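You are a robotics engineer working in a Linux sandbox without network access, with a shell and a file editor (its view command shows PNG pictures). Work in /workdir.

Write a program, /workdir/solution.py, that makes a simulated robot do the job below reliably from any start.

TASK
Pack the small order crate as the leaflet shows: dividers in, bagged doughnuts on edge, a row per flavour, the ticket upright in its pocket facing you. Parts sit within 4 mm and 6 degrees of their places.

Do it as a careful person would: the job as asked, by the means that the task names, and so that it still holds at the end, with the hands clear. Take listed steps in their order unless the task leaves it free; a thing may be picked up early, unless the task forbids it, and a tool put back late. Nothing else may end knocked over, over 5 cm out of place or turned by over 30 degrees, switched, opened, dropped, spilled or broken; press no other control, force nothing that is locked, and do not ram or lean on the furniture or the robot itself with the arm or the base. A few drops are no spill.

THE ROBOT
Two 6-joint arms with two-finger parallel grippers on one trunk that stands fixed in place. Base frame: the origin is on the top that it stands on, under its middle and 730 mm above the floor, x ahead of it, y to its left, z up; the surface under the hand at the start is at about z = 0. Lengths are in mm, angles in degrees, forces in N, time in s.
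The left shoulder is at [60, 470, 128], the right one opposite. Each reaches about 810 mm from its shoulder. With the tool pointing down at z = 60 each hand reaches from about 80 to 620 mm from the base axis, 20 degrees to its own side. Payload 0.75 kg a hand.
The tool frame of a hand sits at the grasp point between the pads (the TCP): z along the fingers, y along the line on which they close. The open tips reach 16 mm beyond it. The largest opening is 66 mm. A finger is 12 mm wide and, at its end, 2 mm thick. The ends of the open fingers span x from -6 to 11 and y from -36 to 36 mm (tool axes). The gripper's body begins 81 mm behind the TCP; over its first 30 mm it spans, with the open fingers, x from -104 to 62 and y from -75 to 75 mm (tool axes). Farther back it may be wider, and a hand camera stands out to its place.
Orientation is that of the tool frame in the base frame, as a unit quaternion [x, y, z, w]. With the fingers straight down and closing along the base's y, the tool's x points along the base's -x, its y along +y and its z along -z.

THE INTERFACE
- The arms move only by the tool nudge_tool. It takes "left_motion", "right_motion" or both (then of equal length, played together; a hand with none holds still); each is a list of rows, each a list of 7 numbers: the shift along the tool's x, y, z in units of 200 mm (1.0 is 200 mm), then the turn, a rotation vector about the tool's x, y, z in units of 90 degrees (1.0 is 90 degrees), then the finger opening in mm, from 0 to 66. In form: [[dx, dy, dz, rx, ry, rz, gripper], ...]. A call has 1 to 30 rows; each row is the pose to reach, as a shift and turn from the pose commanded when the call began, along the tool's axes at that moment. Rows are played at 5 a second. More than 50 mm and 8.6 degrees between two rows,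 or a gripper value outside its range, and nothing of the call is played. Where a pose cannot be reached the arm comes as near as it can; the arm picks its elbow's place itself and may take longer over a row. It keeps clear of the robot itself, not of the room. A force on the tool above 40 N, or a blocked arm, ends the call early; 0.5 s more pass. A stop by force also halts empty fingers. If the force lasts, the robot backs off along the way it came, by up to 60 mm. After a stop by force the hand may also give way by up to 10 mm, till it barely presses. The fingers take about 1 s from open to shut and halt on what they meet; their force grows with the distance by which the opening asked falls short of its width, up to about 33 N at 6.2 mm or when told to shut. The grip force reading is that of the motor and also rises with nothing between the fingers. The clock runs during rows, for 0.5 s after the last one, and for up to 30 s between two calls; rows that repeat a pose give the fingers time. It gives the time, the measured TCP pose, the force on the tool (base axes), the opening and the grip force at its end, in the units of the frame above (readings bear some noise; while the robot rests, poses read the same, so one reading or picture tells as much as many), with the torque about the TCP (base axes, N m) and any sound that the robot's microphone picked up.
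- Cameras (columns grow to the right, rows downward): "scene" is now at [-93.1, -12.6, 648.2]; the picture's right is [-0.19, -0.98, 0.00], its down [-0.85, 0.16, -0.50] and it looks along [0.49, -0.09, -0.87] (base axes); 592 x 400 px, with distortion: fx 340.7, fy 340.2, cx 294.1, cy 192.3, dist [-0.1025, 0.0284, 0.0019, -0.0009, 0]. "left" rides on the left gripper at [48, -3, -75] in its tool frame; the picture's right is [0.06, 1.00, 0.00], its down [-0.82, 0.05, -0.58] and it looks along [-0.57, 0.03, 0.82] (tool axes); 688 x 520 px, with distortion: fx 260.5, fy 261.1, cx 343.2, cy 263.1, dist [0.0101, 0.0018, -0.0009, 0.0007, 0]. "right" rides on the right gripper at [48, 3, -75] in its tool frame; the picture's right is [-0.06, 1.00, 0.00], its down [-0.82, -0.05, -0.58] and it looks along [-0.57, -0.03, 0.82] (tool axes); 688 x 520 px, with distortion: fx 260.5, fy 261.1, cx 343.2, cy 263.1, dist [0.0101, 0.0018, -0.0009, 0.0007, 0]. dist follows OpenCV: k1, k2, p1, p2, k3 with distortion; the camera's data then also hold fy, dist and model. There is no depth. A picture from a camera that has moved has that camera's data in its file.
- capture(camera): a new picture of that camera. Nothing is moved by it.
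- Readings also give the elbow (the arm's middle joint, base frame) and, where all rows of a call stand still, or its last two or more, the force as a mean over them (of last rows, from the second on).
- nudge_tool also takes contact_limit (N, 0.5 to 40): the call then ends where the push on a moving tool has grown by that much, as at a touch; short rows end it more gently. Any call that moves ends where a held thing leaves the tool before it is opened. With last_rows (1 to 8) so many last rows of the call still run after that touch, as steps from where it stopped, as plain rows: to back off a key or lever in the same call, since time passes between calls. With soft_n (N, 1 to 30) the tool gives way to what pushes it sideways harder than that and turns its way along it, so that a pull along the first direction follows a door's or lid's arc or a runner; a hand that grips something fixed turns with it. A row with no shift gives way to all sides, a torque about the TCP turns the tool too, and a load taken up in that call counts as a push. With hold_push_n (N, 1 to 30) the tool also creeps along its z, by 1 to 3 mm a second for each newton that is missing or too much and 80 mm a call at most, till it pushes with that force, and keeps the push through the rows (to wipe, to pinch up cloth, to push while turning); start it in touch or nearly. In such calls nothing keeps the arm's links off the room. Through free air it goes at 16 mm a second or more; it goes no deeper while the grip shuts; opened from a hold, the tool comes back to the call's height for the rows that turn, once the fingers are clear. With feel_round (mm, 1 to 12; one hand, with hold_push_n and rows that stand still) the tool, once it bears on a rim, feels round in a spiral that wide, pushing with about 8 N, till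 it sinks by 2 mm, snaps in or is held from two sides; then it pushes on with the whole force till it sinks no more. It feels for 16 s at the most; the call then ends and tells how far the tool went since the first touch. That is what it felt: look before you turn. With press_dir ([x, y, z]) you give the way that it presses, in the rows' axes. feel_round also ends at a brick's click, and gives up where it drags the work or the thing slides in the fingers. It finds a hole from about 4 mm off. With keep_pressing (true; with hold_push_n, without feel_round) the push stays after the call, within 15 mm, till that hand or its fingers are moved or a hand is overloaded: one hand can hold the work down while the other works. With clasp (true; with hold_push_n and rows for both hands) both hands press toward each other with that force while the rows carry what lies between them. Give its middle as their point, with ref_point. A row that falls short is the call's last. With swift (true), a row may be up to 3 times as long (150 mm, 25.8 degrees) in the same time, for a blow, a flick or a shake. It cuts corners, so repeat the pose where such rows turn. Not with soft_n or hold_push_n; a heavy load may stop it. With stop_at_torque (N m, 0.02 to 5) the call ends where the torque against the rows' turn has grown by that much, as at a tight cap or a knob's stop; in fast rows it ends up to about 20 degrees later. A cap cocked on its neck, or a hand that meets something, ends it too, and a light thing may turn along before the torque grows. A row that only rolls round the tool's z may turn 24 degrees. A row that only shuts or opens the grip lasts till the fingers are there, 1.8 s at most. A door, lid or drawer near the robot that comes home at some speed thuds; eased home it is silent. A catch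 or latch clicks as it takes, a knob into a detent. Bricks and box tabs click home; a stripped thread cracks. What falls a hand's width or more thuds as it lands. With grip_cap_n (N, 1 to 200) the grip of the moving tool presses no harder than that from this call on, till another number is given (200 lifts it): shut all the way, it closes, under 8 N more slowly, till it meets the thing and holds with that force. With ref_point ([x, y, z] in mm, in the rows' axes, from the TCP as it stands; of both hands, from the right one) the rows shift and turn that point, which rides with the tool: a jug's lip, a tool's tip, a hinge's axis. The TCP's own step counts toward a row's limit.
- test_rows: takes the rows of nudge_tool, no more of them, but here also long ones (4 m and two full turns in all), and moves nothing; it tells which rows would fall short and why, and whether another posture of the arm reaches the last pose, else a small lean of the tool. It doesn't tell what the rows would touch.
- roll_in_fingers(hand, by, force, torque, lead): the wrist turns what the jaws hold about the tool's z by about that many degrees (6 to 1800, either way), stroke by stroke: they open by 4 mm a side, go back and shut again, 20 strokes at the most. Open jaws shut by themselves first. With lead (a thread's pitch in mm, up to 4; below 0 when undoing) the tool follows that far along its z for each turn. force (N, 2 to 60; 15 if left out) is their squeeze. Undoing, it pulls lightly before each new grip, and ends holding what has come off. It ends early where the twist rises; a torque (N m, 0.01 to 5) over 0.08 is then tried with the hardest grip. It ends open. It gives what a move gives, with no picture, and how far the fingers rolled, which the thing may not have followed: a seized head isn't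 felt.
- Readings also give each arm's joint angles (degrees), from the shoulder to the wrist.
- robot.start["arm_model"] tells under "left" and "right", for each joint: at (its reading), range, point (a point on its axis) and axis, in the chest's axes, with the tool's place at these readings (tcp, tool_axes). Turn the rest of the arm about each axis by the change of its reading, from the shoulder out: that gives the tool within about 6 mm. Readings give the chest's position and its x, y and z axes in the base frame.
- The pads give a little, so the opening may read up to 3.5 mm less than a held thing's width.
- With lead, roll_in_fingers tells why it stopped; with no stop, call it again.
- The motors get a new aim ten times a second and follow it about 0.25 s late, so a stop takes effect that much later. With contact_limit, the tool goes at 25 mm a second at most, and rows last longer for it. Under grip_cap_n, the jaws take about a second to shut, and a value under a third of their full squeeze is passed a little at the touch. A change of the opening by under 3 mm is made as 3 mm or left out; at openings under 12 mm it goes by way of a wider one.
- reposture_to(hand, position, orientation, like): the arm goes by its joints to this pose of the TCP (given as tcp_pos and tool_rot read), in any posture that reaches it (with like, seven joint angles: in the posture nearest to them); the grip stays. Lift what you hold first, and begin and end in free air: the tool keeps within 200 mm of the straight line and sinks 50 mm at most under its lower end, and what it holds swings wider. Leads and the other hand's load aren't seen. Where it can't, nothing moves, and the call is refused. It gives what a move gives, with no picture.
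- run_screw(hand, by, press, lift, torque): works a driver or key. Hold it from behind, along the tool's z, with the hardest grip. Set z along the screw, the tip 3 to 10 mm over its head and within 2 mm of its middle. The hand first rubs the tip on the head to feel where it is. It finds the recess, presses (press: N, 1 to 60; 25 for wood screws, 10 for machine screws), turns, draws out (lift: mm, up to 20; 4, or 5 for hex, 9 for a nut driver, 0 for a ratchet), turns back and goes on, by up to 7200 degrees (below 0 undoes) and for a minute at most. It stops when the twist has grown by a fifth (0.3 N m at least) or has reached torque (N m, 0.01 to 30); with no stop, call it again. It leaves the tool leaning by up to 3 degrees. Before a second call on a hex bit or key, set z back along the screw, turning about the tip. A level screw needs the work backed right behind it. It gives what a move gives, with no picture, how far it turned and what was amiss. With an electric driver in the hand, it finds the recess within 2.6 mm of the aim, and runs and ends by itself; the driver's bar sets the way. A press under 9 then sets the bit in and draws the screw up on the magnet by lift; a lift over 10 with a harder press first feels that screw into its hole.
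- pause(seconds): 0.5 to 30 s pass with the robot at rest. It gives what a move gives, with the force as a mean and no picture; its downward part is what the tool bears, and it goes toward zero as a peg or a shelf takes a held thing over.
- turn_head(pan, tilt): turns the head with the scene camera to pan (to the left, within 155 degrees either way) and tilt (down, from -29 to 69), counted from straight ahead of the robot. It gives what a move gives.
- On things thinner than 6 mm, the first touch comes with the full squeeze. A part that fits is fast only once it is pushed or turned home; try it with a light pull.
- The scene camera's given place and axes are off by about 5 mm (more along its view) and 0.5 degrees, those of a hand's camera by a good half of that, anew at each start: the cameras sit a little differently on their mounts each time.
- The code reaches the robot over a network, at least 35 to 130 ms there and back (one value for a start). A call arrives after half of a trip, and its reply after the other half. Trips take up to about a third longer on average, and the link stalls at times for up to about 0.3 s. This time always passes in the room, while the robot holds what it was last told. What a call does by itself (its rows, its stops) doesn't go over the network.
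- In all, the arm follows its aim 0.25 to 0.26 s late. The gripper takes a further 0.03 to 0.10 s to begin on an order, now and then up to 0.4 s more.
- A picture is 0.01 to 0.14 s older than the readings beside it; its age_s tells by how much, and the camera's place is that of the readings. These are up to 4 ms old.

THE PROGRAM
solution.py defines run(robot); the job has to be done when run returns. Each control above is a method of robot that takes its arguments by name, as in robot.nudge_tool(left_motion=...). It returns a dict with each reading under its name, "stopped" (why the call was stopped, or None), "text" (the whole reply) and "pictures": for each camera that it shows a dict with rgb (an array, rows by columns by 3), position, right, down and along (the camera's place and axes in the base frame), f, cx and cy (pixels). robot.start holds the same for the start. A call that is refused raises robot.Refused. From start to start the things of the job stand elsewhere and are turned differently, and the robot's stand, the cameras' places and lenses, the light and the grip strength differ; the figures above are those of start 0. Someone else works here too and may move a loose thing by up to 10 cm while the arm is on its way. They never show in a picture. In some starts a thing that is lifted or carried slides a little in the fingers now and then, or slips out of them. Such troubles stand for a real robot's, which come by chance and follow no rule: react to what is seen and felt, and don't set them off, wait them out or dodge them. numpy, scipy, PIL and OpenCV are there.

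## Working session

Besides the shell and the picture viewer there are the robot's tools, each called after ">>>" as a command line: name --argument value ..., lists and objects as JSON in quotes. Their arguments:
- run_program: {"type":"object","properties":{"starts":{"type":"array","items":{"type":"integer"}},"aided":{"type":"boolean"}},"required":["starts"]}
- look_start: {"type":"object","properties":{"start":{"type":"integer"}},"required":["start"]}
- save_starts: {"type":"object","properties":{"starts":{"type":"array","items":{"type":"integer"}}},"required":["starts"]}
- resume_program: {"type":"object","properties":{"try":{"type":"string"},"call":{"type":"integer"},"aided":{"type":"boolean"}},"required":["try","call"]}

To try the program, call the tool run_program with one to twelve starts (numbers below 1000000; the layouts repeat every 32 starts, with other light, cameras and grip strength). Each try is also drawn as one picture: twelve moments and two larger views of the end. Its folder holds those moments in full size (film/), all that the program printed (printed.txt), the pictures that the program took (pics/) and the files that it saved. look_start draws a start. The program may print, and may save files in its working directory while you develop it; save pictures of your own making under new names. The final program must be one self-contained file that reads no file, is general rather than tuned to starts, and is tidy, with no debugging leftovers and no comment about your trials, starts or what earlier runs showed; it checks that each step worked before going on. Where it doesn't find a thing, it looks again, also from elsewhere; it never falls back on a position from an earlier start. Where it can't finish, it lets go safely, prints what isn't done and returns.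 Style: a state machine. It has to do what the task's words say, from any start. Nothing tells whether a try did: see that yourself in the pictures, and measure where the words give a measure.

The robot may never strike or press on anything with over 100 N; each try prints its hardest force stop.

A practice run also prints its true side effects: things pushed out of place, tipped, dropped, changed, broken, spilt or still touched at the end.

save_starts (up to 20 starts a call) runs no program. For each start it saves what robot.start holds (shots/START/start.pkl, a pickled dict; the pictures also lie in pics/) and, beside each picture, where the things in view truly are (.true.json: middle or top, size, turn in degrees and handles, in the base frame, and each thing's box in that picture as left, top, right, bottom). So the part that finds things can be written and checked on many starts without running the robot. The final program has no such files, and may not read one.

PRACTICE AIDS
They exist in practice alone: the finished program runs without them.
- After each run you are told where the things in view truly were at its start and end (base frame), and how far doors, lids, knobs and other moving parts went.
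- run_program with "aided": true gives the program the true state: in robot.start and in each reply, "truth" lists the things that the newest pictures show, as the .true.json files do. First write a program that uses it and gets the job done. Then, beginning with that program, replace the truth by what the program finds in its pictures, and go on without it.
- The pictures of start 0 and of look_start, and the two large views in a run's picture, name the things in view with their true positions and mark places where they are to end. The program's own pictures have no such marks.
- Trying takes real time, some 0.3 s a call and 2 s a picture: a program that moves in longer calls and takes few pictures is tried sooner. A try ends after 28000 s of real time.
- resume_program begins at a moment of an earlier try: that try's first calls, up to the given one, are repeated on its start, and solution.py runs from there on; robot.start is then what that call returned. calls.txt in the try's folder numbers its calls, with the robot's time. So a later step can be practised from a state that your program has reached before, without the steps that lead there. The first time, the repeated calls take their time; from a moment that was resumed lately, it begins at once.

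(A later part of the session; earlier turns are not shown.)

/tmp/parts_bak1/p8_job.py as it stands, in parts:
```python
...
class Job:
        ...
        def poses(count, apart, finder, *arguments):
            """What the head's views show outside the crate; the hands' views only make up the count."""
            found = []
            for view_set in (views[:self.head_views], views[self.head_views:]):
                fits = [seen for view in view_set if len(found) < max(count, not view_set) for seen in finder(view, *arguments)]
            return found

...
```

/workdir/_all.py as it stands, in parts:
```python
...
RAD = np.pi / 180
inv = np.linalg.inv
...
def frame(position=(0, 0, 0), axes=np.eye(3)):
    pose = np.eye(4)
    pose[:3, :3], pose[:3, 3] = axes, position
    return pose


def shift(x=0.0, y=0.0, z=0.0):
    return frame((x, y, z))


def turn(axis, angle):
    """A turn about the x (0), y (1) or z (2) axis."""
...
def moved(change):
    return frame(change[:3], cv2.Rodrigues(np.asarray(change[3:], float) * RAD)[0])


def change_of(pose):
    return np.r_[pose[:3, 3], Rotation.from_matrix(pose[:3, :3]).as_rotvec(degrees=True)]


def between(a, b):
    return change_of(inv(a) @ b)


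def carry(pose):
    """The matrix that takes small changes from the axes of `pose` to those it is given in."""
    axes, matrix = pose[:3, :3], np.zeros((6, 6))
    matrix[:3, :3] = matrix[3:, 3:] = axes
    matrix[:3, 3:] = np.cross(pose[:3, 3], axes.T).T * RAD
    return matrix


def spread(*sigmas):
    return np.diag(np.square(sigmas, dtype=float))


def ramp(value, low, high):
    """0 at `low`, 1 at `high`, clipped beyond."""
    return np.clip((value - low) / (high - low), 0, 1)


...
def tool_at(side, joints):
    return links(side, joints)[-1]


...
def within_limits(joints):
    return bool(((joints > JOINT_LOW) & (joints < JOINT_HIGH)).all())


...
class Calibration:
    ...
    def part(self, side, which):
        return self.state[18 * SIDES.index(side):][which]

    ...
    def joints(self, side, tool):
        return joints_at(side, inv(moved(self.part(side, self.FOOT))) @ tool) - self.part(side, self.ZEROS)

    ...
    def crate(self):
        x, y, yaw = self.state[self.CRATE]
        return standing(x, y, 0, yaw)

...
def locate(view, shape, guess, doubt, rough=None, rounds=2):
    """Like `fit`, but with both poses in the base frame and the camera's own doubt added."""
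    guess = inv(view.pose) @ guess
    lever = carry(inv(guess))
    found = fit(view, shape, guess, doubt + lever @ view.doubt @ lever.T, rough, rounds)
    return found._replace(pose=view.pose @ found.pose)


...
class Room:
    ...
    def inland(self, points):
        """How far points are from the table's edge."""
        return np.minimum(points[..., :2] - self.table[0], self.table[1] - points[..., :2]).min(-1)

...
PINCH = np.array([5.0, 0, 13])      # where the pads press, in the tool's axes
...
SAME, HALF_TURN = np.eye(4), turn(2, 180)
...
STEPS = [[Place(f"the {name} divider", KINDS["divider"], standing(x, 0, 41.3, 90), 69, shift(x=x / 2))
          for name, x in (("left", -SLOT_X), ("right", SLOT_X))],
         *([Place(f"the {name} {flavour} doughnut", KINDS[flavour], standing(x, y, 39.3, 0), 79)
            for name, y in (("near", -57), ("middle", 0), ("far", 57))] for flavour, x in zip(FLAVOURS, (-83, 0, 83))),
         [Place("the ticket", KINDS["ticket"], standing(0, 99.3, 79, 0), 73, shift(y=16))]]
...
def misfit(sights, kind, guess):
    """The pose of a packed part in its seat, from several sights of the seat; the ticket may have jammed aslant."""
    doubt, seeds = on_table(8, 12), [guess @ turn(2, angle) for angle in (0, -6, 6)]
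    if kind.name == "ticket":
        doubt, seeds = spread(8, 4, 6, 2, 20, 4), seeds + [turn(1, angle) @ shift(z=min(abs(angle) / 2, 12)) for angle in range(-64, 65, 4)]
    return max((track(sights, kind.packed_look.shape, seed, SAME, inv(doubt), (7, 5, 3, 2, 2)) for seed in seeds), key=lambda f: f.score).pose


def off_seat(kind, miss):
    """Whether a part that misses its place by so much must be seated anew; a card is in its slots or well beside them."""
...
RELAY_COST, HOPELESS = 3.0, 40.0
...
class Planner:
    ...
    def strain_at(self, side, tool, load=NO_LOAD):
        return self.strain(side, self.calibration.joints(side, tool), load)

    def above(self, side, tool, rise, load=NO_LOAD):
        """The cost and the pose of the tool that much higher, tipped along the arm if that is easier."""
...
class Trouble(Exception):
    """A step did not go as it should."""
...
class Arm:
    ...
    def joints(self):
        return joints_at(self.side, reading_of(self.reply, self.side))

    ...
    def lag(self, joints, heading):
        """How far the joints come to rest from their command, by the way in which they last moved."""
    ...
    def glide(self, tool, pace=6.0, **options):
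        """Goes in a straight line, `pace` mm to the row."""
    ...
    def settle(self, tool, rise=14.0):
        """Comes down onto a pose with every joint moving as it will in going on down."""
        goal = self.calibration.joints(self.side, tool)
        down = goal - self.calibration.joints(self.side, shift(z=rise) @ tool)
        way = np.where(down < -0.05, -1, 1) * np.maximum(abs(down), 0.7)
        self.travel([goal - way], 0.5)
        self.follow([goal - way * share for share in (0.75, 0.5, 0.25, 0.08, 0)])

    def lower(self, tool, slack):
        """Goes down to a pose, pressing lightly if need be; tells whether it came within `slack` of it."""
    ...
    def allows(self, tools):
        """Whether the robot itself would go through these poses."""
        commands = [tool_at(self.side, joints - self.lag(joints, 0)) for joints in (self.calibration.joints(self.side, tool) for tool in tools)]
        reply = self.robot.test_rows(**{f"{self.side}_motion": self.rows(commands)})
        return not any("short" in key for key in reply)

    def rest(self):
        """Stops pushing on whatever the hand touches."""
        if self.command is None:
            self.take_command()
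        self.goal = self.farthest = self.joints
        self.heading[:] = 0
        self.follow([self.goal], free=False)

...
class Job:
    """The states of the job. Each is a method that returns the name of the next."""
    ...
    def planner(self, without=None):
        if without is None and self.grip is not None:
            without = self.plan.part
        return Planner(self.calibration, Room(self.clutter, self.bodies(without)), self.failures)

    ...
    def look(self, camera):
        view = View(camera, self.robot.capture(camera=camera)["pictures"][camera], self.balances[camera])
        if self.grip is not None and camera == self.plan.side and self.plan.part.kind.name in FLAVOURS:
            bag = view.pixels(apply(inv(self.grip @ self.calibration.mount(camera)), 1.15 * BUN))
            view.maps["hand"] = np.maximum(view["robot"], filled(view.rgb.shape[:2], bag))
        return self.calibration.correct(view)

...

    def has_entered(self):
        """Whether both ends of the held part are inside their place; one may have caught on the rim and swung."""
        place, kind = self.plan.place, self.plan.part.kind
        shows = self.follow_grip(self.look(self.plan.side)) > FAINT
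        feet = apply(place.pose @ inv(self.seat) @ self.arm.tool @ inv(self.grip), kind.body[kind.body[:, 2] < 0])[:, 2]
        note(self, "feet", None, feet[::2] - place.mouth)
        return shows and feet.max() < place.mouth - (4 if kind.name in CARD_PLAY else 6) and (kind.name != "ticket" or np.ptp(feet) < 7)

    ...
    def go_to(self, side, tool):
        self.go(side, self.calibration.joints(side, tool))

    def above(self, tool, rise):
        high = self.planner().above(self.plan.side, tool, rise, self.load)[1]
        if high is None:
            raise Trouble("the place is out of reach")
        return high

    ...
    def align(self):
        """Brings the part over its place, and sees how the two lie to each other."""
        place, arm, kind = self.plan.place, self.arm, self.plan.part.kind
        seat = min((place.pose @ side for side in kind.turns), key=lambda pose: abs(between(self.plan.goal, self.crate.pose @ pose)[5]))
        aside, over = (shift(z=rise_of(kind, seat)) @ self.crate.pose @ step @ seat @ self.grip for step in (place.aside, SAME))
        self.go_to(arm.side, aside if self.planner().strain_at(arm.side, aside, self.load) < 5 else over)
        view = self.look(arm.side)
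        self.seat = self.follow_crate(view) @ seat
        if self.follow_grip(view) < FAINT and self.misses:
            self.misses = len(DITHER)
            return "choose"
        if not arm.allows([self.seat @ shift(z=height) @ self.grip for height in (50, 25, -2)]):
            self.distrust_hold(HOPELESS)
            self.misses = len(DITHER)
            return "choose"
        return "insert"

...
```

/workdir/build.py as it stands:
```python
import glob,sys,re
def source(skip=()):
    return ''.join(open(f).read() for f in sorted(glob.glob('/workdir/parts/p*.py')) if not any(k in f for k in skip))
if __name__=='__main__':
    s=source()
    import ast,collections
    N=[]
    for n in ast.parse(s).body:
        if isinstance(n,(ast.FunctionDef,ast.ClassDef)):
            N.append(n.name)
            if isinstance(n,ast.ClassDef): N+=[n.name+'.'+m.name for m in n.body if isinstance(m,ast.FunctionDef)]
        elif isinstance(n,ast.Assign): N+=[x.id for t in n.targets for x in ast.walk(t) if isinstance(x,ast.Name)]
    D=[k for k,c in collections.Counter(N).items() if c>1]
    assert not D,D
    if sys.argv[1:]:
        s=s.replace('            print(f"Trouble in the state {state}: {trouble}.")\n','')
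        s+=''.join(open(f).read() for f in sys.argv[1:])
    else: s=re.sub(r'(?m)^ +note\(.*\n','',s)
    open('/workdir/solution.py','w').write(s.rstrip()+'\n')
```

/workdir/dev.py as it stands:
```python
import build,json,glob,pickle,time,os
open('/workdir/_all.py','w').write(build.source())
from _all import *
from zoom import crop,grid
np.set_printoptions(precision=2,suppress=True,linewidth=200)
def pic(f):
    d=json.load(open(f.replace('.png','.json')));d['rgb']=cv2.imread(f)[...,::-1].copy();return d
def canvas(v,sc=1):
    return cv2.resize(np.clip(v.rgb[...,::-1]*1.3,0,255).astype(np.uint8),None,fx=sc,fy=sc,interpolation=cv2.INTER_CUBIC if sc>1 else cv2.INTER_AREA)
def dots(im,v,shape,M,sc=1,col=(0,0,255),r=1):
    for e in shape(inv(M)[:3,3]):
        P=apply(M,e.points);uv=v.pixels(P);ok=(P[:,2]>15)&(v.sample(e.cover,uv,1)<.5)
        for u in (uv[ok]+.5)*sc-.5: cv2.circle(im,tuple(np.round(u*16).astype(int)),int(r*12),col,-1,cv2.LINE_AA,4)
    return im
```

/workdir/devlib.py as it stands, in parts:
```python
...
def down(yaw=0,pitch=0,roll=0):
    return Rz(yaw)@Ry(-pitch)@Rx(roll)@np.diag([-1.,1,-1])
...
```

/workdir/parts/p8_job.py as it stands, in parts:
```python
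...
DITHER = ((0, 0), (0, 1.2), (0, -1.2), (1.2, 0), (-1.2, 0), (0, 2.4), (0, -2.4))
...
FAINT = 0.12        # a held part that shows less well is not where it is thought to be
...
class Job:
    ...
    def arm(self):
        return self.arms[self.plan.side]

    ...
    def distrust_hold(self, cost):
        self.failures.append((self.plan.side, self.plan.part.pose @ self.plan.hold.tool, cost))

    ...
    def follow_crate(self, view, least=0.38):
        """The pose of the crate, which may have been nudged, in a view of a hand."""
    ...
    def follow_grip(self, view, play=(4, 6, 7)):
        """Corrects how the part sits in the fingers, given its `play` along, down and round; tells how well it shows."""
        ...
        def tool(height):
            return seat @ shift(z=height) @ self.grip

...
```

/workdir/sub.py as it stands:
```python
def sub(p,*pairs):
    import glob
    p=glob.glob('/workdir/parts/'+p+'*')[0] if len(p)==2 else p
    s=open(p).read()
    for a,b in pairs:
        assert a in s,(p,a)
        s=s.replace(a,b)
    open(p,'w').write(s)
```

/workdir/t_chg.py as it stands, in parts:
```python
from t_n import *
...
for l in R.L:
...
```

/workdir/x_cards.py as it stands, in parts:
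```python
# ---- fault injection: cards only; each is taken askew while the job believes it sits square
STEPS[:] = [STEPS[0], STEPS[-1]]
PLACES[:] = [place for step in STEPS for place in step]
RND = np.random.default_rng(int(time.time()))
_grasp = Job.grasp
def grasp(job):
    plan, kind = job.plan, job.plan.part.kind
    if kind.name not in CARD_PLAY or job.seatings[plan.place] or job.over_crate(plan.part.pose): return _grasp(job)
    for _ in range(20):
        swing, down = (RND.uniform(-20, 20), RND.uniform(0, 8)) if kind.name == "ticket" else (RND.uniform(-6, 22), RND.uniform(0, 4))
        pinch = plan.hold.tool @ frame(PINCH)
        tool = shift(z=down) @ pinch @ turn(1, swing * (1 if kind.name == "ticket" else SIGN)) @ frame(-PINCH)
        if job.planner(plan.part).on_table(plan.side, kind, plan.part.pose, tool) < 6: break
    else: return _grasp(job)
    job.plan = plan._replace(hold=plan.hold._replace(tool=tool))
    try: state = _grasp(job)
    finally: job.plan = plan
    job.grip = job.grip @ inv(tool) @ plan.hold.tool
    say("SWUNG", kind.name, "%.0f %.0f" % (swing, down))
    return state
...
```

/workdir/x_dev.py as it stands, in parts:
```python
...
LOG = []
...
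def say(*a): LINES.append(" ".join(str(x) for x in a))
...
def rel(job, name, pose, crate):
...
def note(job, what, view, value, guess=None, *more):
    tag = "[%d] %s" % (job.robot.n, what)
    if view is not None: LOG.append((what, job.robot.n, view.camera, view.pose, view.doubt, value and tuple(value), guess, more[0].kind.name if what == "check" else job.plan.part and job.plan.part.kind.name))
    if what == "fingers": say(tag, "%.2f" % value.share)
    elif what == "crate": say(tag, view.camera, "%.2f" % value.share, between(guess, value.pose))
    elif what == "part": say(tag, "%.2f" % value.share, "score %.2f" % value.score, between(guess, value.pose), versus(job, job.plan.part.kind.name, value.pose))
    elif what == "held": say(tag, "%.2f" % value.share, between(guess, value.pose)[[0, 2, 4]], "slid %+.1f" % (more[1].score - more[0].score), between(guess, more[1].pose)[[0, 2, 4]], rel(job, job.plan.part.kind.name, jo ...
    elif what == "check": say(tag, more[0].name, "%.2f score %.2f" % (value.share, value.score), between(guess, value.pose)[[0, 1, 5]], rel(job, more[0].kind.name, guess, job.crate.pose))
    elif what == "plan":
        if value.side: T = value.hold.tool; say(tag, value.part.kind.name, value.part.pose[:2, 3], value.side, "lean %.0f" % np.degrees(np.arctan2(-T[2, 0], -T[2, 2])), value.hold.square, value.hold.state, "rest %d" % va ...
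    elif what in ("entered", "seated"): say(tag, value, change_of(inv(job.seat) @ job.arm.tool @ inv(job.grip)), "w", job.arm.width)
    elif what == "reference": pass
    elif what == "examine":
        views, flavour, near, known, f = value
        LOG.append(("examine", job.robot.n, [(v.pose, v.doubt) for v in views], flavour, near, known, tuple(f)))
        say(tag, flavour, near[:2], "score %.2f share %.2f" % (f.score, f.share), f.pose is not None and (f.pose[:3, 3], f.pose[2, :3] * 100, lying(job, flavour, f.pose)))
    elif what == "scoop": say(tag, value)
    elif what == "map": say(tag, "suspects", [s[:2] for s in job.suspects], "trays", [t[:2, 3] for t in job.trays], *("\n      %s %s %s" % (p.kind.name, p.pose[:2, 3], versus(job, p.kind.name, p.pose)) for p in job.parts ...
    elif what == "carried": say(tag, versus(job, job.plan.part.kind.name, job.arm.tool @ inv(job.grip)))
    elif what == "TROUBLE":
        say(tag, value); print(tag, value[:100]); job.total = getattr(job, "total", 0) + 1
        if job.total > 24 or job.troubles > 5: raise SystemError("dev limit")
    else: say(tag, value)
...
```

```bash
cd /workdir && export OMP_NUM_THREADS=1 OPENBLAS_NUM_THREADS=1; python - <<'E'
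from sub import sub
sub('p7',('''        """Whether the robot itself would go through these poses."""
        commands = [tool_at(self.side, joints - self.lag(joints, 0)) for joints in (self.calibration.joints(self.side, tool) for tool in tools)]
        reply = self.robot.test_rows(**{f"{self.side}_motion": self.rows(commands)})
        return not any("short" in key for key in reply)
''','''        """Whether these poses are within the joints' ranges and the robot itself would go through them."""
        path = [self.calibration.joints(self.side, tool) for tool in tools]
        if not all(within_limits(joints) for joints in path):
            return False
        rows = self.rows([tool_at(self.side, joints - self.lag(joints, 0)) for joints in path])
        return not any("short" in key for key in self.robot.test_rows(**{f"{self.side}_motion": rows}))
'''))
sub('p8',('''        tools = [shift(z=height) @ part.pose @ hold.tool for height in (50, 25, -2)]
        if not all(within_limits(self.calibration.joints(self.plan.side, tool)) for tool in tools) or not self.arm.allows(tools):
''','''        if not self.arm.allows([shift(z=height) @ part.pose @ hold.tool for height in (50, 25, -2)]):
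'''),
('''        """Brings the part over its place, and sees how the two lie to each other."""''',
'''        """Brings the part over its place, and sees how the two lie to each other; a card may have to go in aslant."""'''),
('''        self.seat = self.follow_crate(view) @ seat
        if self.follow_grip(view) < FAINT and self.misses:
            self.misses = len(DITHER)
            return "choose"
        if not arm.allows([self.seat @ shift(z=height) @ self.grip for height in (50, 25, -2)]):
            self.distrust_hold(HOPELESS)
            self.misses = len(DITHER)
            return "choose"
        return "insert"
''','''        seat = self.follow_crate(view) @ seat
        if self.follow_grip(view) > FAINT or not self.misses:
            for slant in SLANTS.get(kind.name, (0,)):
                self.seat = seat @ aslant(kind, slant)
                if arm.allows([self.seat @ shift(z=height) @ self.grip for height in (50, 25, -2)]):
                    note(self, "slant", None, slant)
                    return "insert"
            self.distrust_hold(HOPELESS)
        self.misses = len(DITHER)
        return "choose"
'''),
('''CARD_PLAY = {''','''SLANTS = {"divider": (0, 3, -3), "ticket": (0, 4, -4, 8, -8, 12, -12)}
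CARD_PLAY = {'''),
('''        arm.glide(shift(z=25) @ goal @ self.grip, 10)
        arm.lower(shift(z=-1) @ goal @ self.grip, 4)
        arm.rest()
''','''        if part.kind.name in CARD_PLAY:
            self.find_slot(goal)
        else:
            arm.glide(shift(z=25) @ goal @ self.grip, 10)
            arm.lower(shift(z=-1) @ goal @ self.grip, 4)
        arm.rest()
'''),
('''    def view_of(self, side, middle''','''    def hover(self, pose):
        """Brings the held part to a pose, ready to go on straight down."""
        for _ in range(3):
            self.arm.settle(pose @ self.grip)
            miss = change_of(inv(pose) @ self.arm.tool @ inv(self.grip))
            if abs(miss[1]) < 0.7 and abs(miss[0]) < 1.1:
                break
        note(self, "hover", None, miss)

    def find_slot(self, pose):
        """Lowers the held card into its holder."""
        for aim in (pose @ shift(*dither) for dither in DITHER):
            self.hover(aim @ shift(z=25))
            if self.arm.lower(aim @ self.grip, 7):
                return
            self.arm.rest()
            self.arm.glide(aim @ shift(z=35) @ self.grip, 5, free=False)
        raise Trouble(f"the {self.plan.part.kind.name} does not go back into its holder")

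    def view_of(self, side, middle'''),
('''        for _ in range(3):
            arm.settle(tool(depth + 7))
            miss = change_of(inv(seat @ shift(z=depth + 7)) @ arm.tool @ inv(self.grip))
            if abs(miss[1]) < 0.7 and abs(miss[0]) < 1.1:
                break
        note(self, "hover", None, miss)
''','''        self.hover(seat @ shift(z=depth + 7))
'''))
sub('p6',('''def rise_of(kind, pose):''','''def aslant(kind, angle):
    """A part tipped along its length, with the middle of its foot over the same spot and its lower end as high as before."""
    half_length, _, half_height = kind.body[-1]
    return shift(z=half_length * np.sin(abs(angle) * RAD) - half_height) @ turn(1, angle) @ shift(z=half_height)


def rise_of(kind, pose):'''),
('2 * ramp(self.room.inland(spots), 140, 50)','2 * ramp(self.room.inland(spots), 200, 50)'))
E
grep -n "def choose(" -A32 parts/p8_job.py; python t_plan3.py 2>&1 | awk '{n+=gsub(/>/,">"); if ($0 ~ /\(/ || $0 ~ /NO|None/) print} END{print n}' | cut -c1-120 | head -30
```

```text
408:    def choose(self):
409-        places, strays = self.open_places(), self.strays()
410-        self.plans += 1
411-        if places and self.plans > MOST_PLANS:
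412-            return "give_up"
413-        if self.grip is not None:
414-            return self.choose_for_held()
415-        self.plan = NO_PLAN
416-        if self.suspects and self.missing():
417-            return "examine"
418-        if strays:
419-            plan = self.choose_in_crate(strays[0])
420-        elif not places or self.disturbed and self.packed:
421-            return "inspect"
422-        else:
423-            plan = self.choose_part(places)
424-            if not self.packed and (plan.cost > HOPELESS or abs(wrap(yaw_of(self.crate.pose) - POCKET_FAR)) > 15):
425-                plan = self.planner(self.crate).turning(self.crate, self.parts)
426-        note(self, "plan", None, plan)
427-        if plan.cost > HOPELESS + 3 * self.troubles:
428-            raise Trouble("no arm can make the next move")
429-        self.plan, self.misses = plan, 0
430-        return "approach"
431-
432-    def choose_part(self, places):
433-        """A fallen doughnut comes first, unless it is hard to get at."""
434-        kind, crate = places[0].kind, self.crate.pose
435-        parts = [part for part in self.parts if part.kind is kind or part.fallen and self.wanted(part.kind.name)]
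436-        if not parts:
437-            raise Trouble(f"no {kind.name} is in sight")
438-        plan = cheapest(self.planner(part).righting(part, crate) for part in parts if part.fallen)
439-        standing_parts = [part for part in parts if not part.fallen]
440-        if plan.cost > 4 * RELAY_COST and standing_parts:
 3 049 r>(4)C270,-150,-90 r r r l l r l r> r r r r l
 4 051 r>(10)C300,-140,-97 r r r r l r r r r r l> r l
12 049 r r l l r l r l(4) r r l l
20 049 r>(4)C190,-60,-90 r r l l r l l r r r l l
20 044 r>(5)C180,-70,-90 r r l r l r l l r r l l
23 049 r>(9)C250,-250,-90 r r r r r r r r r r r> r r
23 043 r>(9)C250,-250,-90 r r r r r r r r r r r r
26 034 r r r l l r l l r r l> r l(5)
26 044 r r r l l r l l r r l> r l(11)
58
```

```bash
cd /workdir && export OMP_NUM_THREADS=1 OPENBLAS_NUM_THREADS=1; python - <<'E'
from sub import sub
sub('p8',('''        """Lowers the held card into its holder."""
        for aim in (pose @ shift(*dither) for dither in DITHER):
            self.hover(aim @ shift(z=25))
            if self.arm.lower(aim @ self.grip, 7):
                return
            self.arm.rest()
            self.arm.glide(aim @ shift(z=35) @ self.grip, 5, free=False)
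        raise Trouble(f"the {self.plan.part.kind.name} does not go back into its holder")
''','''        """Lowers the held card into its holder."""
        for aim in (pose @ shift(*dither) for dither in DITHER):
            self.arm.glide(aim @ shift(z=40) @ self.grip, 8, free=False)
            self.hover(aim @ shift(z=25))
            if self.arm.lower(aim @ self.grip, 7):
                break
            self.arm.rest()
'''))
E
cat >> x_cards.py <<'E'
_align = Job.align
DONE = set()
def align(job):
    state = _align(job)
    name = job.plan.part.kind.name
    if PUT_BACK and state == "insert" and name not in DONE:
        DONE.add(name); job.misses = len(DITHER); say("PUT BACK", name); return "choose"
    return state
Job.align = align
_run2 = run
def run(robot):
    global PUT_BACK
    DONE.clear(); PUT_BACK = True
    _run2(robot)
E
python build.py x_dev.py x_cards.py && python -c "import solution"
```

```text
(no output)
```

>>> run_program --starts '[196,122,185,220]' --aided true

```text
start 196: the program ran to its end; ended at 1323 s after 554 calls; force stops 0; side effects: none; picture: runs/055_start196/film.png
truly, at the start (base frame, mm): small order crate middle [369.0, -141.0, 37.0], turned 174.0 degrees; sealed strawberry doughnut middle [108.0, -65.0, 36.0], turned 22.0 degrees; sealed strawberry doughnut middle [499.0, 102.0, 36.0], turned -117.0 degrees; sealed strawberry doughnut middle [354.0, -331.0, 40.0], turned -79.0 degrees; sealed chocolate doughnut middle [156.0, 40.0, 36.0], turned 176.0 degrees; sealed chocolate doughnut middle [160.0, -174.0, 36.0], turned 63.0 degrees; sealed chocolate doughnut middle [133.0, -313.0, 36.0], turned 98.0 degrees; sealed pineapple doughnut middle [358.0, 266.0, 36.0], turned 71.0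 degrees; sealed pineapple doughnut middle [298.0, -342.0, 40.0], turned -79.0 degrees; sealed pineapple doughnut middle [370.0, -414.0, 40.0], turned -79.0 degrees; crate divider middle [243.0, -545.0, 46.0], turned -64.0 degrees; crate divider middle [260.0, -581.0, 46.0], turned -64.0 degrees; order ticket middle [275.0, 261.0, 39.0], turned -98.0 degrees; pump barrel middle [448.0, 480.0, 38.0], turned -90.0 degrees; piston middle [448.0, 400.0, 62.0], turned -90.0 degrees; barrel cap middle [363.0, 480.0, 8.0], turned -90.0 degrees
truly, at the end (base frame, mm): small order crate middle [299.0, -139.0, 37.0], turned -95.0 degrees; sealed strawberry doughnut middle [108.0, -65.0, 36.0], turned 22.0 degrees; sealed strawberry doughnut middle [499.0, 102.0, 36.0], turned -117.0 degrees; sealed chocolate doughnut middle [156.0, 40.0, 36.0], turned 176.0 degrees; sealed chocolate doughnut middle [160.0, -174.0, 36.0], turned 63.0 degrees; sealed chocolate doughnut middle [133.0, -313.0, 36.0], turned 98.0 degrees; sealed pineapple doughnut middle [358.0, 266.0, 36.0], turned 71.0 degrees; sealed pineapple doughnut middle [298.0, -342.0, 40.0], turned -79.0 degrees; sealed pineapple doughnut middle [370.0, -414.0, 40.0], turned -79.0 degrees; crate divider middle [291.0, -180.0, 42.0], turned -95.0 degrees; crate divider middle [299.0, -98.0, 42.0], turned -95.0 degrees; ticket holder middle [270.0, 260.0, 12.0], turned -98.0 degrees; ribbed steel tray middle [328.0, 78.0, 8.0], turned -90.0 degrees; sealed blueberry doughnut middle [328.0, 36.0, 40.0], turned -90.0 degrees; plunger knob middle [316.0, 400.0, 15.0], turned -90.0 degrees; nozzle nut middle [243.0, 405.0, 8.0], turned -90.0 degrees
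[245] TROUBLE grasp: the ticket does not sit in the fingers as it should
[263] TROUBLE grasp: the ticket is not where it was
[348] TROUBLE check: the ticket is not in its place
[402] TROUBLE approach: the ticket is not where it was
[452] TROUBLE approach: the ticket is not where it was
[504] TROUBLE approach: the ticket is not where it was
[554] TROUBLE approach: the ticket is not where it was
^^^^^^^^^^^^^^^^
SystemError: dev limit

1.0/0 1.1/0 78.9/0
cpu 395

start 122: the program ran to its end; ended at 509 s after 276 calls; force stops 0; side effects: none; picture: runs/055_start122/film.png
truly, at the start (base frame, mm): small order crate middle [335.0, -72.0, 37.0], turned -88.0 degrees; sealed strawberry doughnut middle [134.0, -71.0, 36.0], turned 97.0 degrees; sealed strawberry doughnut middle [482.0, 189.0, 36.0], turned -7.0 degrees; sealed strawberry doughnut middle [455.0, -262.0, 36.0], turned -78.0 degrees; sealed chocolate doughnut middle [118.0, 145.0, 36.0], turned 171.0 degrees; sealed chocolate doughnut middle [385.0, 135.0, 40.0], turned -90.0 degrees; sealed chocolate doughnut middle [168.0, -312.0, 36.0], turned 154.0 degrees; sealed pineapple doughnut middle [413.0, 407.0, 36.0], turned -124.0 degrees; sealed pineapple doughnut middle [157.0, -186.0, 36.0], turned 69.0 degrees; sealed pineapple doughnut middle [411.0, -572.0, 36.0], turned -155.0 degrees; crate divider middle [360.0, -455.0, 46.0], turned -86.0 degrees; crate divider middle [363.0, -495.0, 46.0], turned -86.0 degrees; order ticket middle [210.0, 354.0, 39.0], turned -87.0 degrees; sealed blueberry doughnut middle [328.0, 135.0, 40.0], turned -90.0 degrees; ribbed steel tray middle [328.0, 177.0, 8.0], turned -90.0 degrees; sealed blueberry doughnut middle [403.0, -360.0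, 40.0], turned -85.0 degrees
truly, at the end (base frame, mm): small order crate middle [330.0, -75.0, 37.0], turned -88.0 degrees; sealed strawberry doughnut middle [134.0, -71.0, 36.0], turned 97.0 degrees; sealed strawberry doughnut middle [482.0, 189.0, 36.0], turned -7.0 degrees; sealed strawberry doughnut middle [455.0, -262.0, 36.0], turned -78.0 degrees; sealed chocolate doughnut middle [118.0, 145.0, 36.0], turned 171.0 degrees; sealed chocolate doughnut middle [385.0, 135.0, 40.0], turned -90.0 degrees; sealed chocolate doughnut middle [168.0, -312.0, 36.0], turned 154.0 degrees; sealed pineapple doughnut middle [413.0, 407.0, 36.0], turned -124.0 degrees; sealed pineapple doughnut middle [157.0, -186.0, 36.0], turned 69.0 degrees; sealed pineapple doughnut middle [411.0, -572.0, 36.0], turned -155.0 degrees; crate divider middle [327.0, -117.0, 42.0], turned -88.0 degrees; crate divider middle [326.0, -34.0, 42.0], turned -88.0 degrees; order ticket middle [425.0, -72.0, 79.0], turned -88.0 degrees; sealed blueberry doughnut middle [403.0, -360.0, 40.0], turned -85.0 degrees; divider holder middle [361.0, -475.0, 13.0], turned -86.0 degrees; ribbed steel tray middle [343.0, -323.0, 8.0], turned -85.0 degrees
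The crate is packed.
1.2/0 1.2/0 0.8/0
cpu 74

start 185: the program ran to its end; ended at 441 s after 206 calls; force stops 0; side effects: none; picture: runs/055_start185/film.png
truly, at the start (base frame, mm): small order crate middle [316.0, -61.0, 37.0], turned -90.0 degrees; sealed strawberry doughnut middle [138.0, 279.0, 36.0], turned -26.0 degrees; sealed strawberry doughnut middle [271.0, 206.0, 40.0], turned 91.0 degrees; sealed strawberry doughnut middle [353.0, -278.0, 40.0], turned -93.0 degrees; sealed chocolate doughnut middle [137.0, 161.0, 36.0], turned -174.0 degrees; sealed chocolate doughnut middle [462.0, 142.0, 36.0], turned -108.0 degrees; sealed chocolate doughnut middle [114.0, -195.0, 36.0], turned 54.0 degrees; sealed pineapple doughnut middle [499.0, 258.0, 36.0], turned -94.0 degrees; sealed pineapple doughnut middle [296.0, -275.0, 40.0], turned -93.0 degrees; sealed pineapple doughnut middle [348.0, -362.0, 40.0], turned -93.0 degrees; crate divider middle [327.0, -468.0, 46.0], turned -70.0 degrees; crate divider middle [340.0, -505.0, 46.0], turned -70.0 degrees; order ticket middle [328.0, 352.0, 39.0], turned -87.0 degrees; sealed blueberry doughnut middle [328.0, 135.0, 40.0], turned -90.0 degrees; ribbed steel tray middle [328.0, 177.0, 8.0], turned -90.0 degrees; sealed blueberry doughnut middle [405.0, -365.0, 40.0], turned -93.0 degrees
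truly, at the end (base frame, mm): small order crate middle [317.0, -52.0, 37.0], turned -89.0 degrees; sealed strawberry doughnut middle [138.0, 279.0, 36.0], turned -26.0 degrees; sealed strawberry doughnut middle [271.0, 206.0, 40.0], turned 91.0 degrees; sealed strawberry doughnut middle [353.0, -278.0, 40.0], turned -93.0 degrees; sealed chocolate doughnut middle [137.0, 161.0, 36.0], turned -174.0 degrees; sealed chocolate doughnut middle [462.0, 142.0, 36.0], turned -108.0 degrees; sealed chocolate doughnut middle [114.0, -195.0, 36.0], turned 54.0 degrees; sealed pineapple doughnut middle [499.0, 258.0, 36.0], turned -94.0 degrees; sealed pineapple doughnut middle [296.0, -275.0, 40.0], turned -93.0 degrees; sealed pineapple doughnut middle [348.0, -362.0, 40.0], turned -93.0 degrees; crate divider middle [313.0, -93.0, 42.0], turned -89.0 degrees; crate divider middle [313.0, -11.0, 42.0], turned 91.0 degrees; order ticket middle [412.0, -51.0, 79.0], turned -90.0 degrees; sealed blueberry doughnut middle [405.0, -365.0, 40.0], turned -93.0 degrees; divider holder middle [334.0, -487.0, 13.0], turned -71.0 degrees; plunger knob middle [316.0, 500.0, 15.0], turned -90.0 degrees
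The crate is packed.
0.9/0 1.5/0 1.0/1
cpu 75

start 220: the program ran to its end; ended at 547 s after 290 calls; force stops 0; side effects: none; picture: runs/055_start220/film.png
truly, at the start (base frame, mm): small order crate middle [359.0, -281.0, 37.0], turned -89.0 degrees; sealed strawberry doughnut middle [109.0, 97.0, 36.0], turned -39.0 degrees; sealed strawberry doughnut middle [129.0, -22.0, 36.0], turned 117.0 degrees; sealed strawberry doughnut middle [352.0, -480.0, 40.0], turned -85.0 degrees; sealed chocolate doughnut middle [226.0, 225.0, 36.0], turned 147.0 degrees; sealed chocolate doughnut middle [379.0, 130.0, 36.0], turned 7.0 degrees; sealed chocolate doughnut middle [163.0, -593.0, 36.0], turned -61.0 degrees; sealed pineapple doughnut middle [121.0, -211.0, 36.0], turned -97.0 degrees; sealed pineapple doughnut middle [227.0, -763.0, 36.0], turned 151.0 degrees; sealed pineapple doughnut middle [102.0, -335.0, 36.0], turned -16.0 degrees; crate divider middle [328.0, -652.0, 46.0], turned -90.0 degrees; crate divider middle [328.0, -692.0, 46.0], turned -90.0 degrees; order ticket middle [298.0, 132.0, 39.0], turned -90.0 degrees; pump barrel middle [448.0, 380.0, 38.0], turned -90.0 degrees; barrel cap middle [363.0, 380.0, 8.0], turned -90.0 degrees; filler base middle [328.0, 565.0, 31.0], turned -90.0 degrees
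truly, at the end (base frame, mm): small order crate middle [365.0, -288.0, 37.0], turned -90.0 degrees; sealed strawberry doughnut middle [109.0, 97.0, 36.0], turned -39.0 degrees; sealed strawberry doughnut middle [129.0, -22.0, 36.0], turned 117.0 degrees; sealed strawberry doughnut middle [352.0, -480.0, 40.0], turned -85.0 degrees; sealed chocolate doughnut middle [226.0, 225.0, 36.0], turned 147.0 degrees; sealed chocolate doughnut middle [379.0, 130.0, 36.0], turned 7.0 degrees; sealed chocolate doughnut middle [163.0, -593.0, 36.0], turned -61.0 degrees; sealed pineapple doughnut middle [121.0, -211.0, 36.0], turned -97.0 degrees; sealed pineapple doughnut middle [227.0, -763.0, 36.0], turned 151.0 degrees; sealed pineapple doughnut middle [102.0, -335.0, 36.0], turned -16.0 degrees; crate divider middle [362.0, -330.0, 42.0], turned -90.0 degrees; crate divider middle [363.0, -246.0, 42.0], turned -90.0 degrees; order ticket middle [460.0, -288.0, 79.0], turned -91.0 degrees; sealed blueberry doughnut middle [416.0, -558.0, 40.0], turned -85.0 degrees; pump barrel middle [448.0, 380.0, 38.0], turned -90.0 degrees; ribbed steel tray middle [356.0, -522.0, 8.0], turned -85.0 degrees
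The crate is packed.
1.7/0 1.0/0 0.8/1
cpu 78
```

```bash
cd /workdir && export OMP_NUM_THREADS=1 OPENBLAS_NUM_THREADS=1; awk '/plan ticket/{f=1} f' runs/055_start196/notes.txt | grep -v "crate \|reply\|^   " | head -36 | sed 's/ slid .* true-err/ E/' | cut -c1-130; python t_chg.py 055_start196 ticket 150 360 | cut -c1-120 | tail -32
```

```text
[141] plan ticket [280.9 264.5] left lean 55 True grasp rest 1 cost 2.5 the ticket true-err [-4.3  5.4  0.   0.8] tilt 0
[144] part 0.67 score 0.55 [ 0.  -5.2  0.   0.   0.   0.1] true-err [-4.2  0.2  0.   0.9] tilt 0
[147] part 0.67 score 0.61 [ 0.6 -1.1  0.   0.   0.  -0. ] true-err [-3.6 -0.9  0.   0.9] tilt 0
[152] grasp 0.7
[153] held 0.58 [ 0.2  0.5 -0.1] E [-0.2 -7.   0.   1.5] tilt 1
SWUNG ticket 1 3
[158] held 0.60 [-2.2 -2.   1.3] E [-1.2 -0.7  4.   0.7] tilt 0
[159] slant 0
PUT BACK ticket
[162] held 0.51 [ 0.  0. -0.] E [-2.3 -5.2  2.3  1. ] tilt 1
[162] carried true-err [-6.3 -2.2  2.3  1. ] tilt 1
[165] hover [-0.6  0.3 -0.7 -0.4 -0.1  0.2]
[175] hover [-0.2  0.1  0.1  0.4  0.1 -0. ]
[185] hover [-0.   0.1 -0.7  0.1 -0.1  0.3]
[195] hover [ 0.1  0.2  0.6  0.3  0.1 -0.1]
[207] hover [ 0.3 -0.3  0.5  0.   0.1  0. ]
[217] hover [ 0.1  0.4 -0.   0.3 -0.1 -0.2]
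[227] hover [-0.  -0.6  0.2 -0.1  0.  -0.3]
[232] plan ticket [273.3 263.2] right lean 55 True grasp rest 1 cost 3.4 the ticket true-err [-3.9 -2.2  0.   1.2] tilt 0
[236] part 0.70 score 0.45 [ 2.  -1.6  0.   0.   0.  -0.2] true-err [-1.9 -3.8  0.   1. ] tilt 0
[239] part 0.72 score 0.44 [ 0.1 -0.5  0.   0.   0.   0.1] true-err [-1.8 -4.4  0.   1.1] tilt 0
[244] grasp 0.7
[245] held 0.18 [ 0.  0. -0.] E [ 1.8 -6.5  0.   1.1] tilt 0
[245] TROUBLE grasp: the ticket does not sit in the fingers as it should
[258] map suspects [array([ 250.7, -541.7]), array([250.5, 252.6]), array([ 581.8, -360.3]), array([229.5, 393.4]), array([ 588.1,
[258] plan ticket [274.7 263.3] left lean 55 True grasp rest 1 cost 6.5 the ticket true-err [-4.6  2.   0.   1.3] tilt 0
[260] part 0.71 score 0.55 [ 0.4 -3.4  0.   0.   0.  -0.4] true-err [-4.2 -1.3  0.   0.9] tilt 0
[263] part 0.65 score 0.00 [-0.8 -0.3  0.   0.   0.   0. ] true-err [-4.9 -1.6  0.   0.9] tilt 0
[263] TROUBLE grasp: the ticket is not where it was
[274] map suspects [array([ 251.2, -541.5]), array([250.5, 251.5]), array([ 581.3, -360.1]), array([229.5, 393.3]), array([ 587.3,
[274] plan ticket [274.5 263.4] right lean 55 True grasp rest 1 cost 7.4 the ticket true-err [-4.7  1.8  0.   1.5] tilt 0
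[277] part 0.69 score 0.47 [ 2.2 -5.5  0.   0.   0.  -0.7] true-err [-2.4 -3.7  0.   0.8] tilt 0
[280] part 0.66 score 0.50 [ 1.1 -0.2  0.   0.   0.   0.3] true-err [-1.3 -3.8  0.   1.1] tilt 0
[285] grasp 0.7
[286] held 0.53 [-0.5  0.7  0. ] E [ 3.  -5.3  0.   1.1] tilt 0
SWUNG ticket -8 5
227 nudge order ticket [273, 260, 63] t2 y-98
229 nudge order ticket [275, 258, 40] t1 y-98
244 nudge order ticket [272, 259, 39] t0 y-98
285 nudge ticket holder [269, 260, 12] t0 y-98
287 nudge order ticket [269, 260, 76] t0 y-98
288 nudge order ticket [270, 260, 136] t0 y-98
289 nudge order ticket [409, -162, 126] t8 y-98
292 nudge order ticket [397, -166, 115] t12 y-98
293 nudge order ticket [398, -161, 110] t11 y-99
297 nudge order ticket [394, -162, 99] t11 y-98
298 nudge order ticket [394, -158, 95] t18 y-98
300 nudge order ticket [394, -157, 93] t22 y-98
302 nudge order ticket [393, -167, 115] t24 y-98
303 nudge order ticket [408, -170, 118] t25 y-98
306 nudge order ticket [404, -161, 115] t23 y-97
307 nudge order ticket [405, -157, 115] t21 y-98
308 nudge order ticket [405, -162, 120] t22 y-98
311 nudge order ticket [400, -157, 99] t23 y-97
312 nudge order ticket [400, -155, 93] t25 y-96
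314 nudge order ticket [400, -154, 92] t28 y-96
317 nudge order ticket [400, -160, 118] t33 y-97
318 nudge order ticket [416, -163, 122] t33 y-97
322 nudge order ticket [397, -157, 101] t32 y-96
323 nudge order ticket [403, -162, 119] t31 y-97
327 nudge order ticket [399, -156, 93] t31 y-96
331 nudge order ticket [398, -157, 118] t31 y-96
332 nudge order ticket [415, -160, 126] t31 y-96
335 nudge order ticket [403, -158, 115] t37 y-97
336 nudge order ticket [399, -153, 99] t37 y-96
341 nudge order ticket [399, -153, 80] t37 y-95
343 nudge order ticket [400, -153, 68] t37 y-95
345 nudge order ticket [394, -210, 31] t0 y-95
```

```bash
cd /workdir && export OMP_NUM_THREADS=1 OPENBLAS_NUM_THREADS=1; awk '/SWUNG ticket -8/{f=1} f' runs/055_start196/notes.txt | grep -v "reply\|^   " | head -32 | cut -c1-150; python t_n.py 055_start196 286 290 300 304
```

```text
SWUNG ticket -8 5
[290] crate right 0.66 [-0.8  0.2  1.  -0.2  0.3  0. ]
[290] held 0.33 [-0.2  2.9  4. ] slid +6.3 [-0.2  2.9  4. ] true-err [-3.5  0.6  6.8  1.1] tilt 8
[291] slant 0
[297] hover [ 0.4  0.5 -2.7 -0.3 -0.1 -0.1]
[300] entered False [-9.7 -0.3 23.8  1.1  2.6  0.1] w 1.0
[300] seated False [-9.7 -0.3 23.8  1.1  2.6  0.1] w 1.0
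[304] crate right 0.53 [-2.5  0.5  0.7 -0.   0.1  0.3]
[304] crate right 0.68 [-3.   6.2  0.5 -0.1  0.1  0.9]
[304] held 0.71 [ 6.1 -3.7 -2.2] slid +16.0 [ 6.1 -3.7 -2.2] true-err [-8.5  1.   9.3  0.2] tilt 25
[305] slant 0
[311] hover [-0.2 -2.2 -6.6 -0.1 -0.6  0.4]
[315] held 0.65 [0.2 2.9 4.2] slid +16.8 [0.2 2.9 4.2] true-err [-13.4   0.9   4.9   1.1] tilt 28
[315] feet [-0.9 -7.7]
[315] entered False [-6.2 -0.8 20.5  0.3  5.6  0.1] w 1.0
[315] seated False [-6.2 -0.8 20.5  0.3  5.6  0.1] w 1.0
[319] crate right 0.68 [-2.5 -1.5  0.8 -0.1  0.1  0.9]
[319] held 0.75 [-0.8 -1.2 -1.7] slid +8.7 [-0.8 -1.2 -1.7] true-err [-9.3  0.5  7.2  0.8] tilt 33
[320] slant 0
[326] hover [-0.8 -0.4 -1.8  0.  -0.  -0.1]
[329] entered False [-3.1  0.5 19.4  0.7  1.5 -0.5] w 1.0
[329] seated False [-3.1  0.5 19.4  0.7  1.5 -0.5] w 1.0
[333] crate right 0.73 [-1.5 -0.3  0.5 -0.   0.1  0.5]
[333] held 0.69 [4.5 4.6 5.4] slid +7.9 [4.5 4.6 5.4] true-err [-8.2  1.1  6.5  0.7] tilt 31
[334] slant 0
[340] hover [ 0.  -1.4  0.1 -0.4  0.1 -0.1]
[342] held 0.67 [ 0.  -0.3 -0.1] slid +5.5 [-0.2 -0.5 -0.8] true-err [-4.6 -5.7 11.   0.3] tilt 37
[342] feet [-13.7 -13.5]
[342] entered True [ 0.9 -0.6 11.4 -0.3 -0.1  0.3] w 0.7
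[343] seated True [ 0.8 -0.2 -1.  -0.2 -0.2  0.1] w 0.7
[348] crate right 0.61 [ 0.3 -0.7  0.1 -0.   0.   0.2]
[348] check the ticket 0.33 score 0.04 [-0.1 -0.5  0.7] true-err [-62.4  -5.2  48.1   0. ] tilt 0Traceback (most recent call last):
  File "/workdir/t_n.py", line 45, in <module>
    grid([R.overlay(int(n),sc) for n in sys.argv[2:]],int(os.environ.get('C',2)))
          ~~~~~~~~~^^^^^^^^^^^
  File "/workdir/t_n.py", line 24, in overlay
    v=s.view(n);im=canvas(v,sc)
  File "/workdir/t_n.py", line 14, in view
    c,f=s.files[n]
        ~~~~~~~^^^
KeyError: 300
```

```bash
cd /workdir && export OMP_NUM_THREADS=1 OPENBLAS_NUM_THREADS=1; python - <<'E'
from sub import sub
sub('p8',('''        aside, over = (shift(z=rise_of(kind, seat)) @ self.crate.pose @ step @ seat @ self.grip for step in (place.aside, SAME))
        self.go_to(arm.side, aside if self.planner().strain_at(arm.side, aside, self.load) < 5 else over)
''','''        if kind.name == "ticket":
            self.show_ticket(seat)
        tools = [shift(z=rise_of(kind, seat)) @ self.crate.pose @ step @ seat @ self.grip for step in (place.aside, SAME)]
        easy = [tool for tool in tools if self.planner().strain_at(arm.side, tool, self.load) < 5]
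        self.go_to(arm.side, easy[0] if easy else self.above(tools[1], 0))
'''),
('''    def has_entered(self):''','''    def show_ticket(self, seat):
        """Holds the ticket over the doughnuts, where the head sees how it has swung; the hand's camera has it edge-on."""
        arm = self.arm
        self.go_to(arm.side, self.above(self.crate.pose @ shift(y=-120) @ seat @ self.grip, 65))
        self.robot.turn_head(pan=float(np.arctan2(arm.tool[1, 3], arm.tool[0, 3]) / RAD), tilt=55)
        view = self.look("scene")
        guess, pinch = arm.tool @ inv(self.grip), self.grip @ frame(PINCH)
        doubt = carry(pinch) @ spread(4, 1, 6, 0.5, 5, 0.5) @ carry(pinch).T
        fits = [locate(view, ticket_shape, guess @ pinch @ turn(1, swung) @ inv(pinch), doubt, rounds=1) for swung in range(-30, 31, 10)]
        found = max(fits, key=lambda f: f.score)
        note(self, "shown", view, found, guess, arm.tool)
        change = change_of(inv(pinch) @ inv(guess) @ found.pose @ pinch) * (1, 0, 1, 0, 1, 0)
        if found.share > 0.5 and abs(change[4]) > 3:
            self.grip = pinch @ inv(moved(change)) @ inv(pinch) @ self.grip

    def has_entered(self):'''))
E
python - <<'E'
s=open('x_dev.py').read()
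s=s.replace('''    elif what == "reference": pass''','''    elif what == "reference": pass
    elif what == "shown": LOG.append(("shown2", job.robot.n, "scene", view.pose, view.doubt, None, more[0], job.grip)); say(tag, "%.2f" % value.share, between(guess, value.pose)[[0, 2, 4]], "was", rel(job, "ticket", guess, job.crate.pose), "now", rel(job, "ticket", value.pose, job.crate.pose))''')
open('x_dev.py','w').write(s)
s=open('x_cards.py').read()
s=s[:s.index('_align = Job.align')]
open('x_cards.py','w').write(s)
s=s.replace('STEPS[:] = [STEPS[0], STEPS[-1]]\nPLACES[:] = [place for step in STEPS for place in step]\n','').replace('kind.name not in CARD_PLAY or','kind.name != "ticket" or').replace('RND = np.random.default_rng(int(time.time()))','RND = np.random.default_rng()')
open('x_ticket.py','w').write(s)
E
python build.py x_dev.py x_ticket.py && python -c "import solution"
```

```text
(no output)
```

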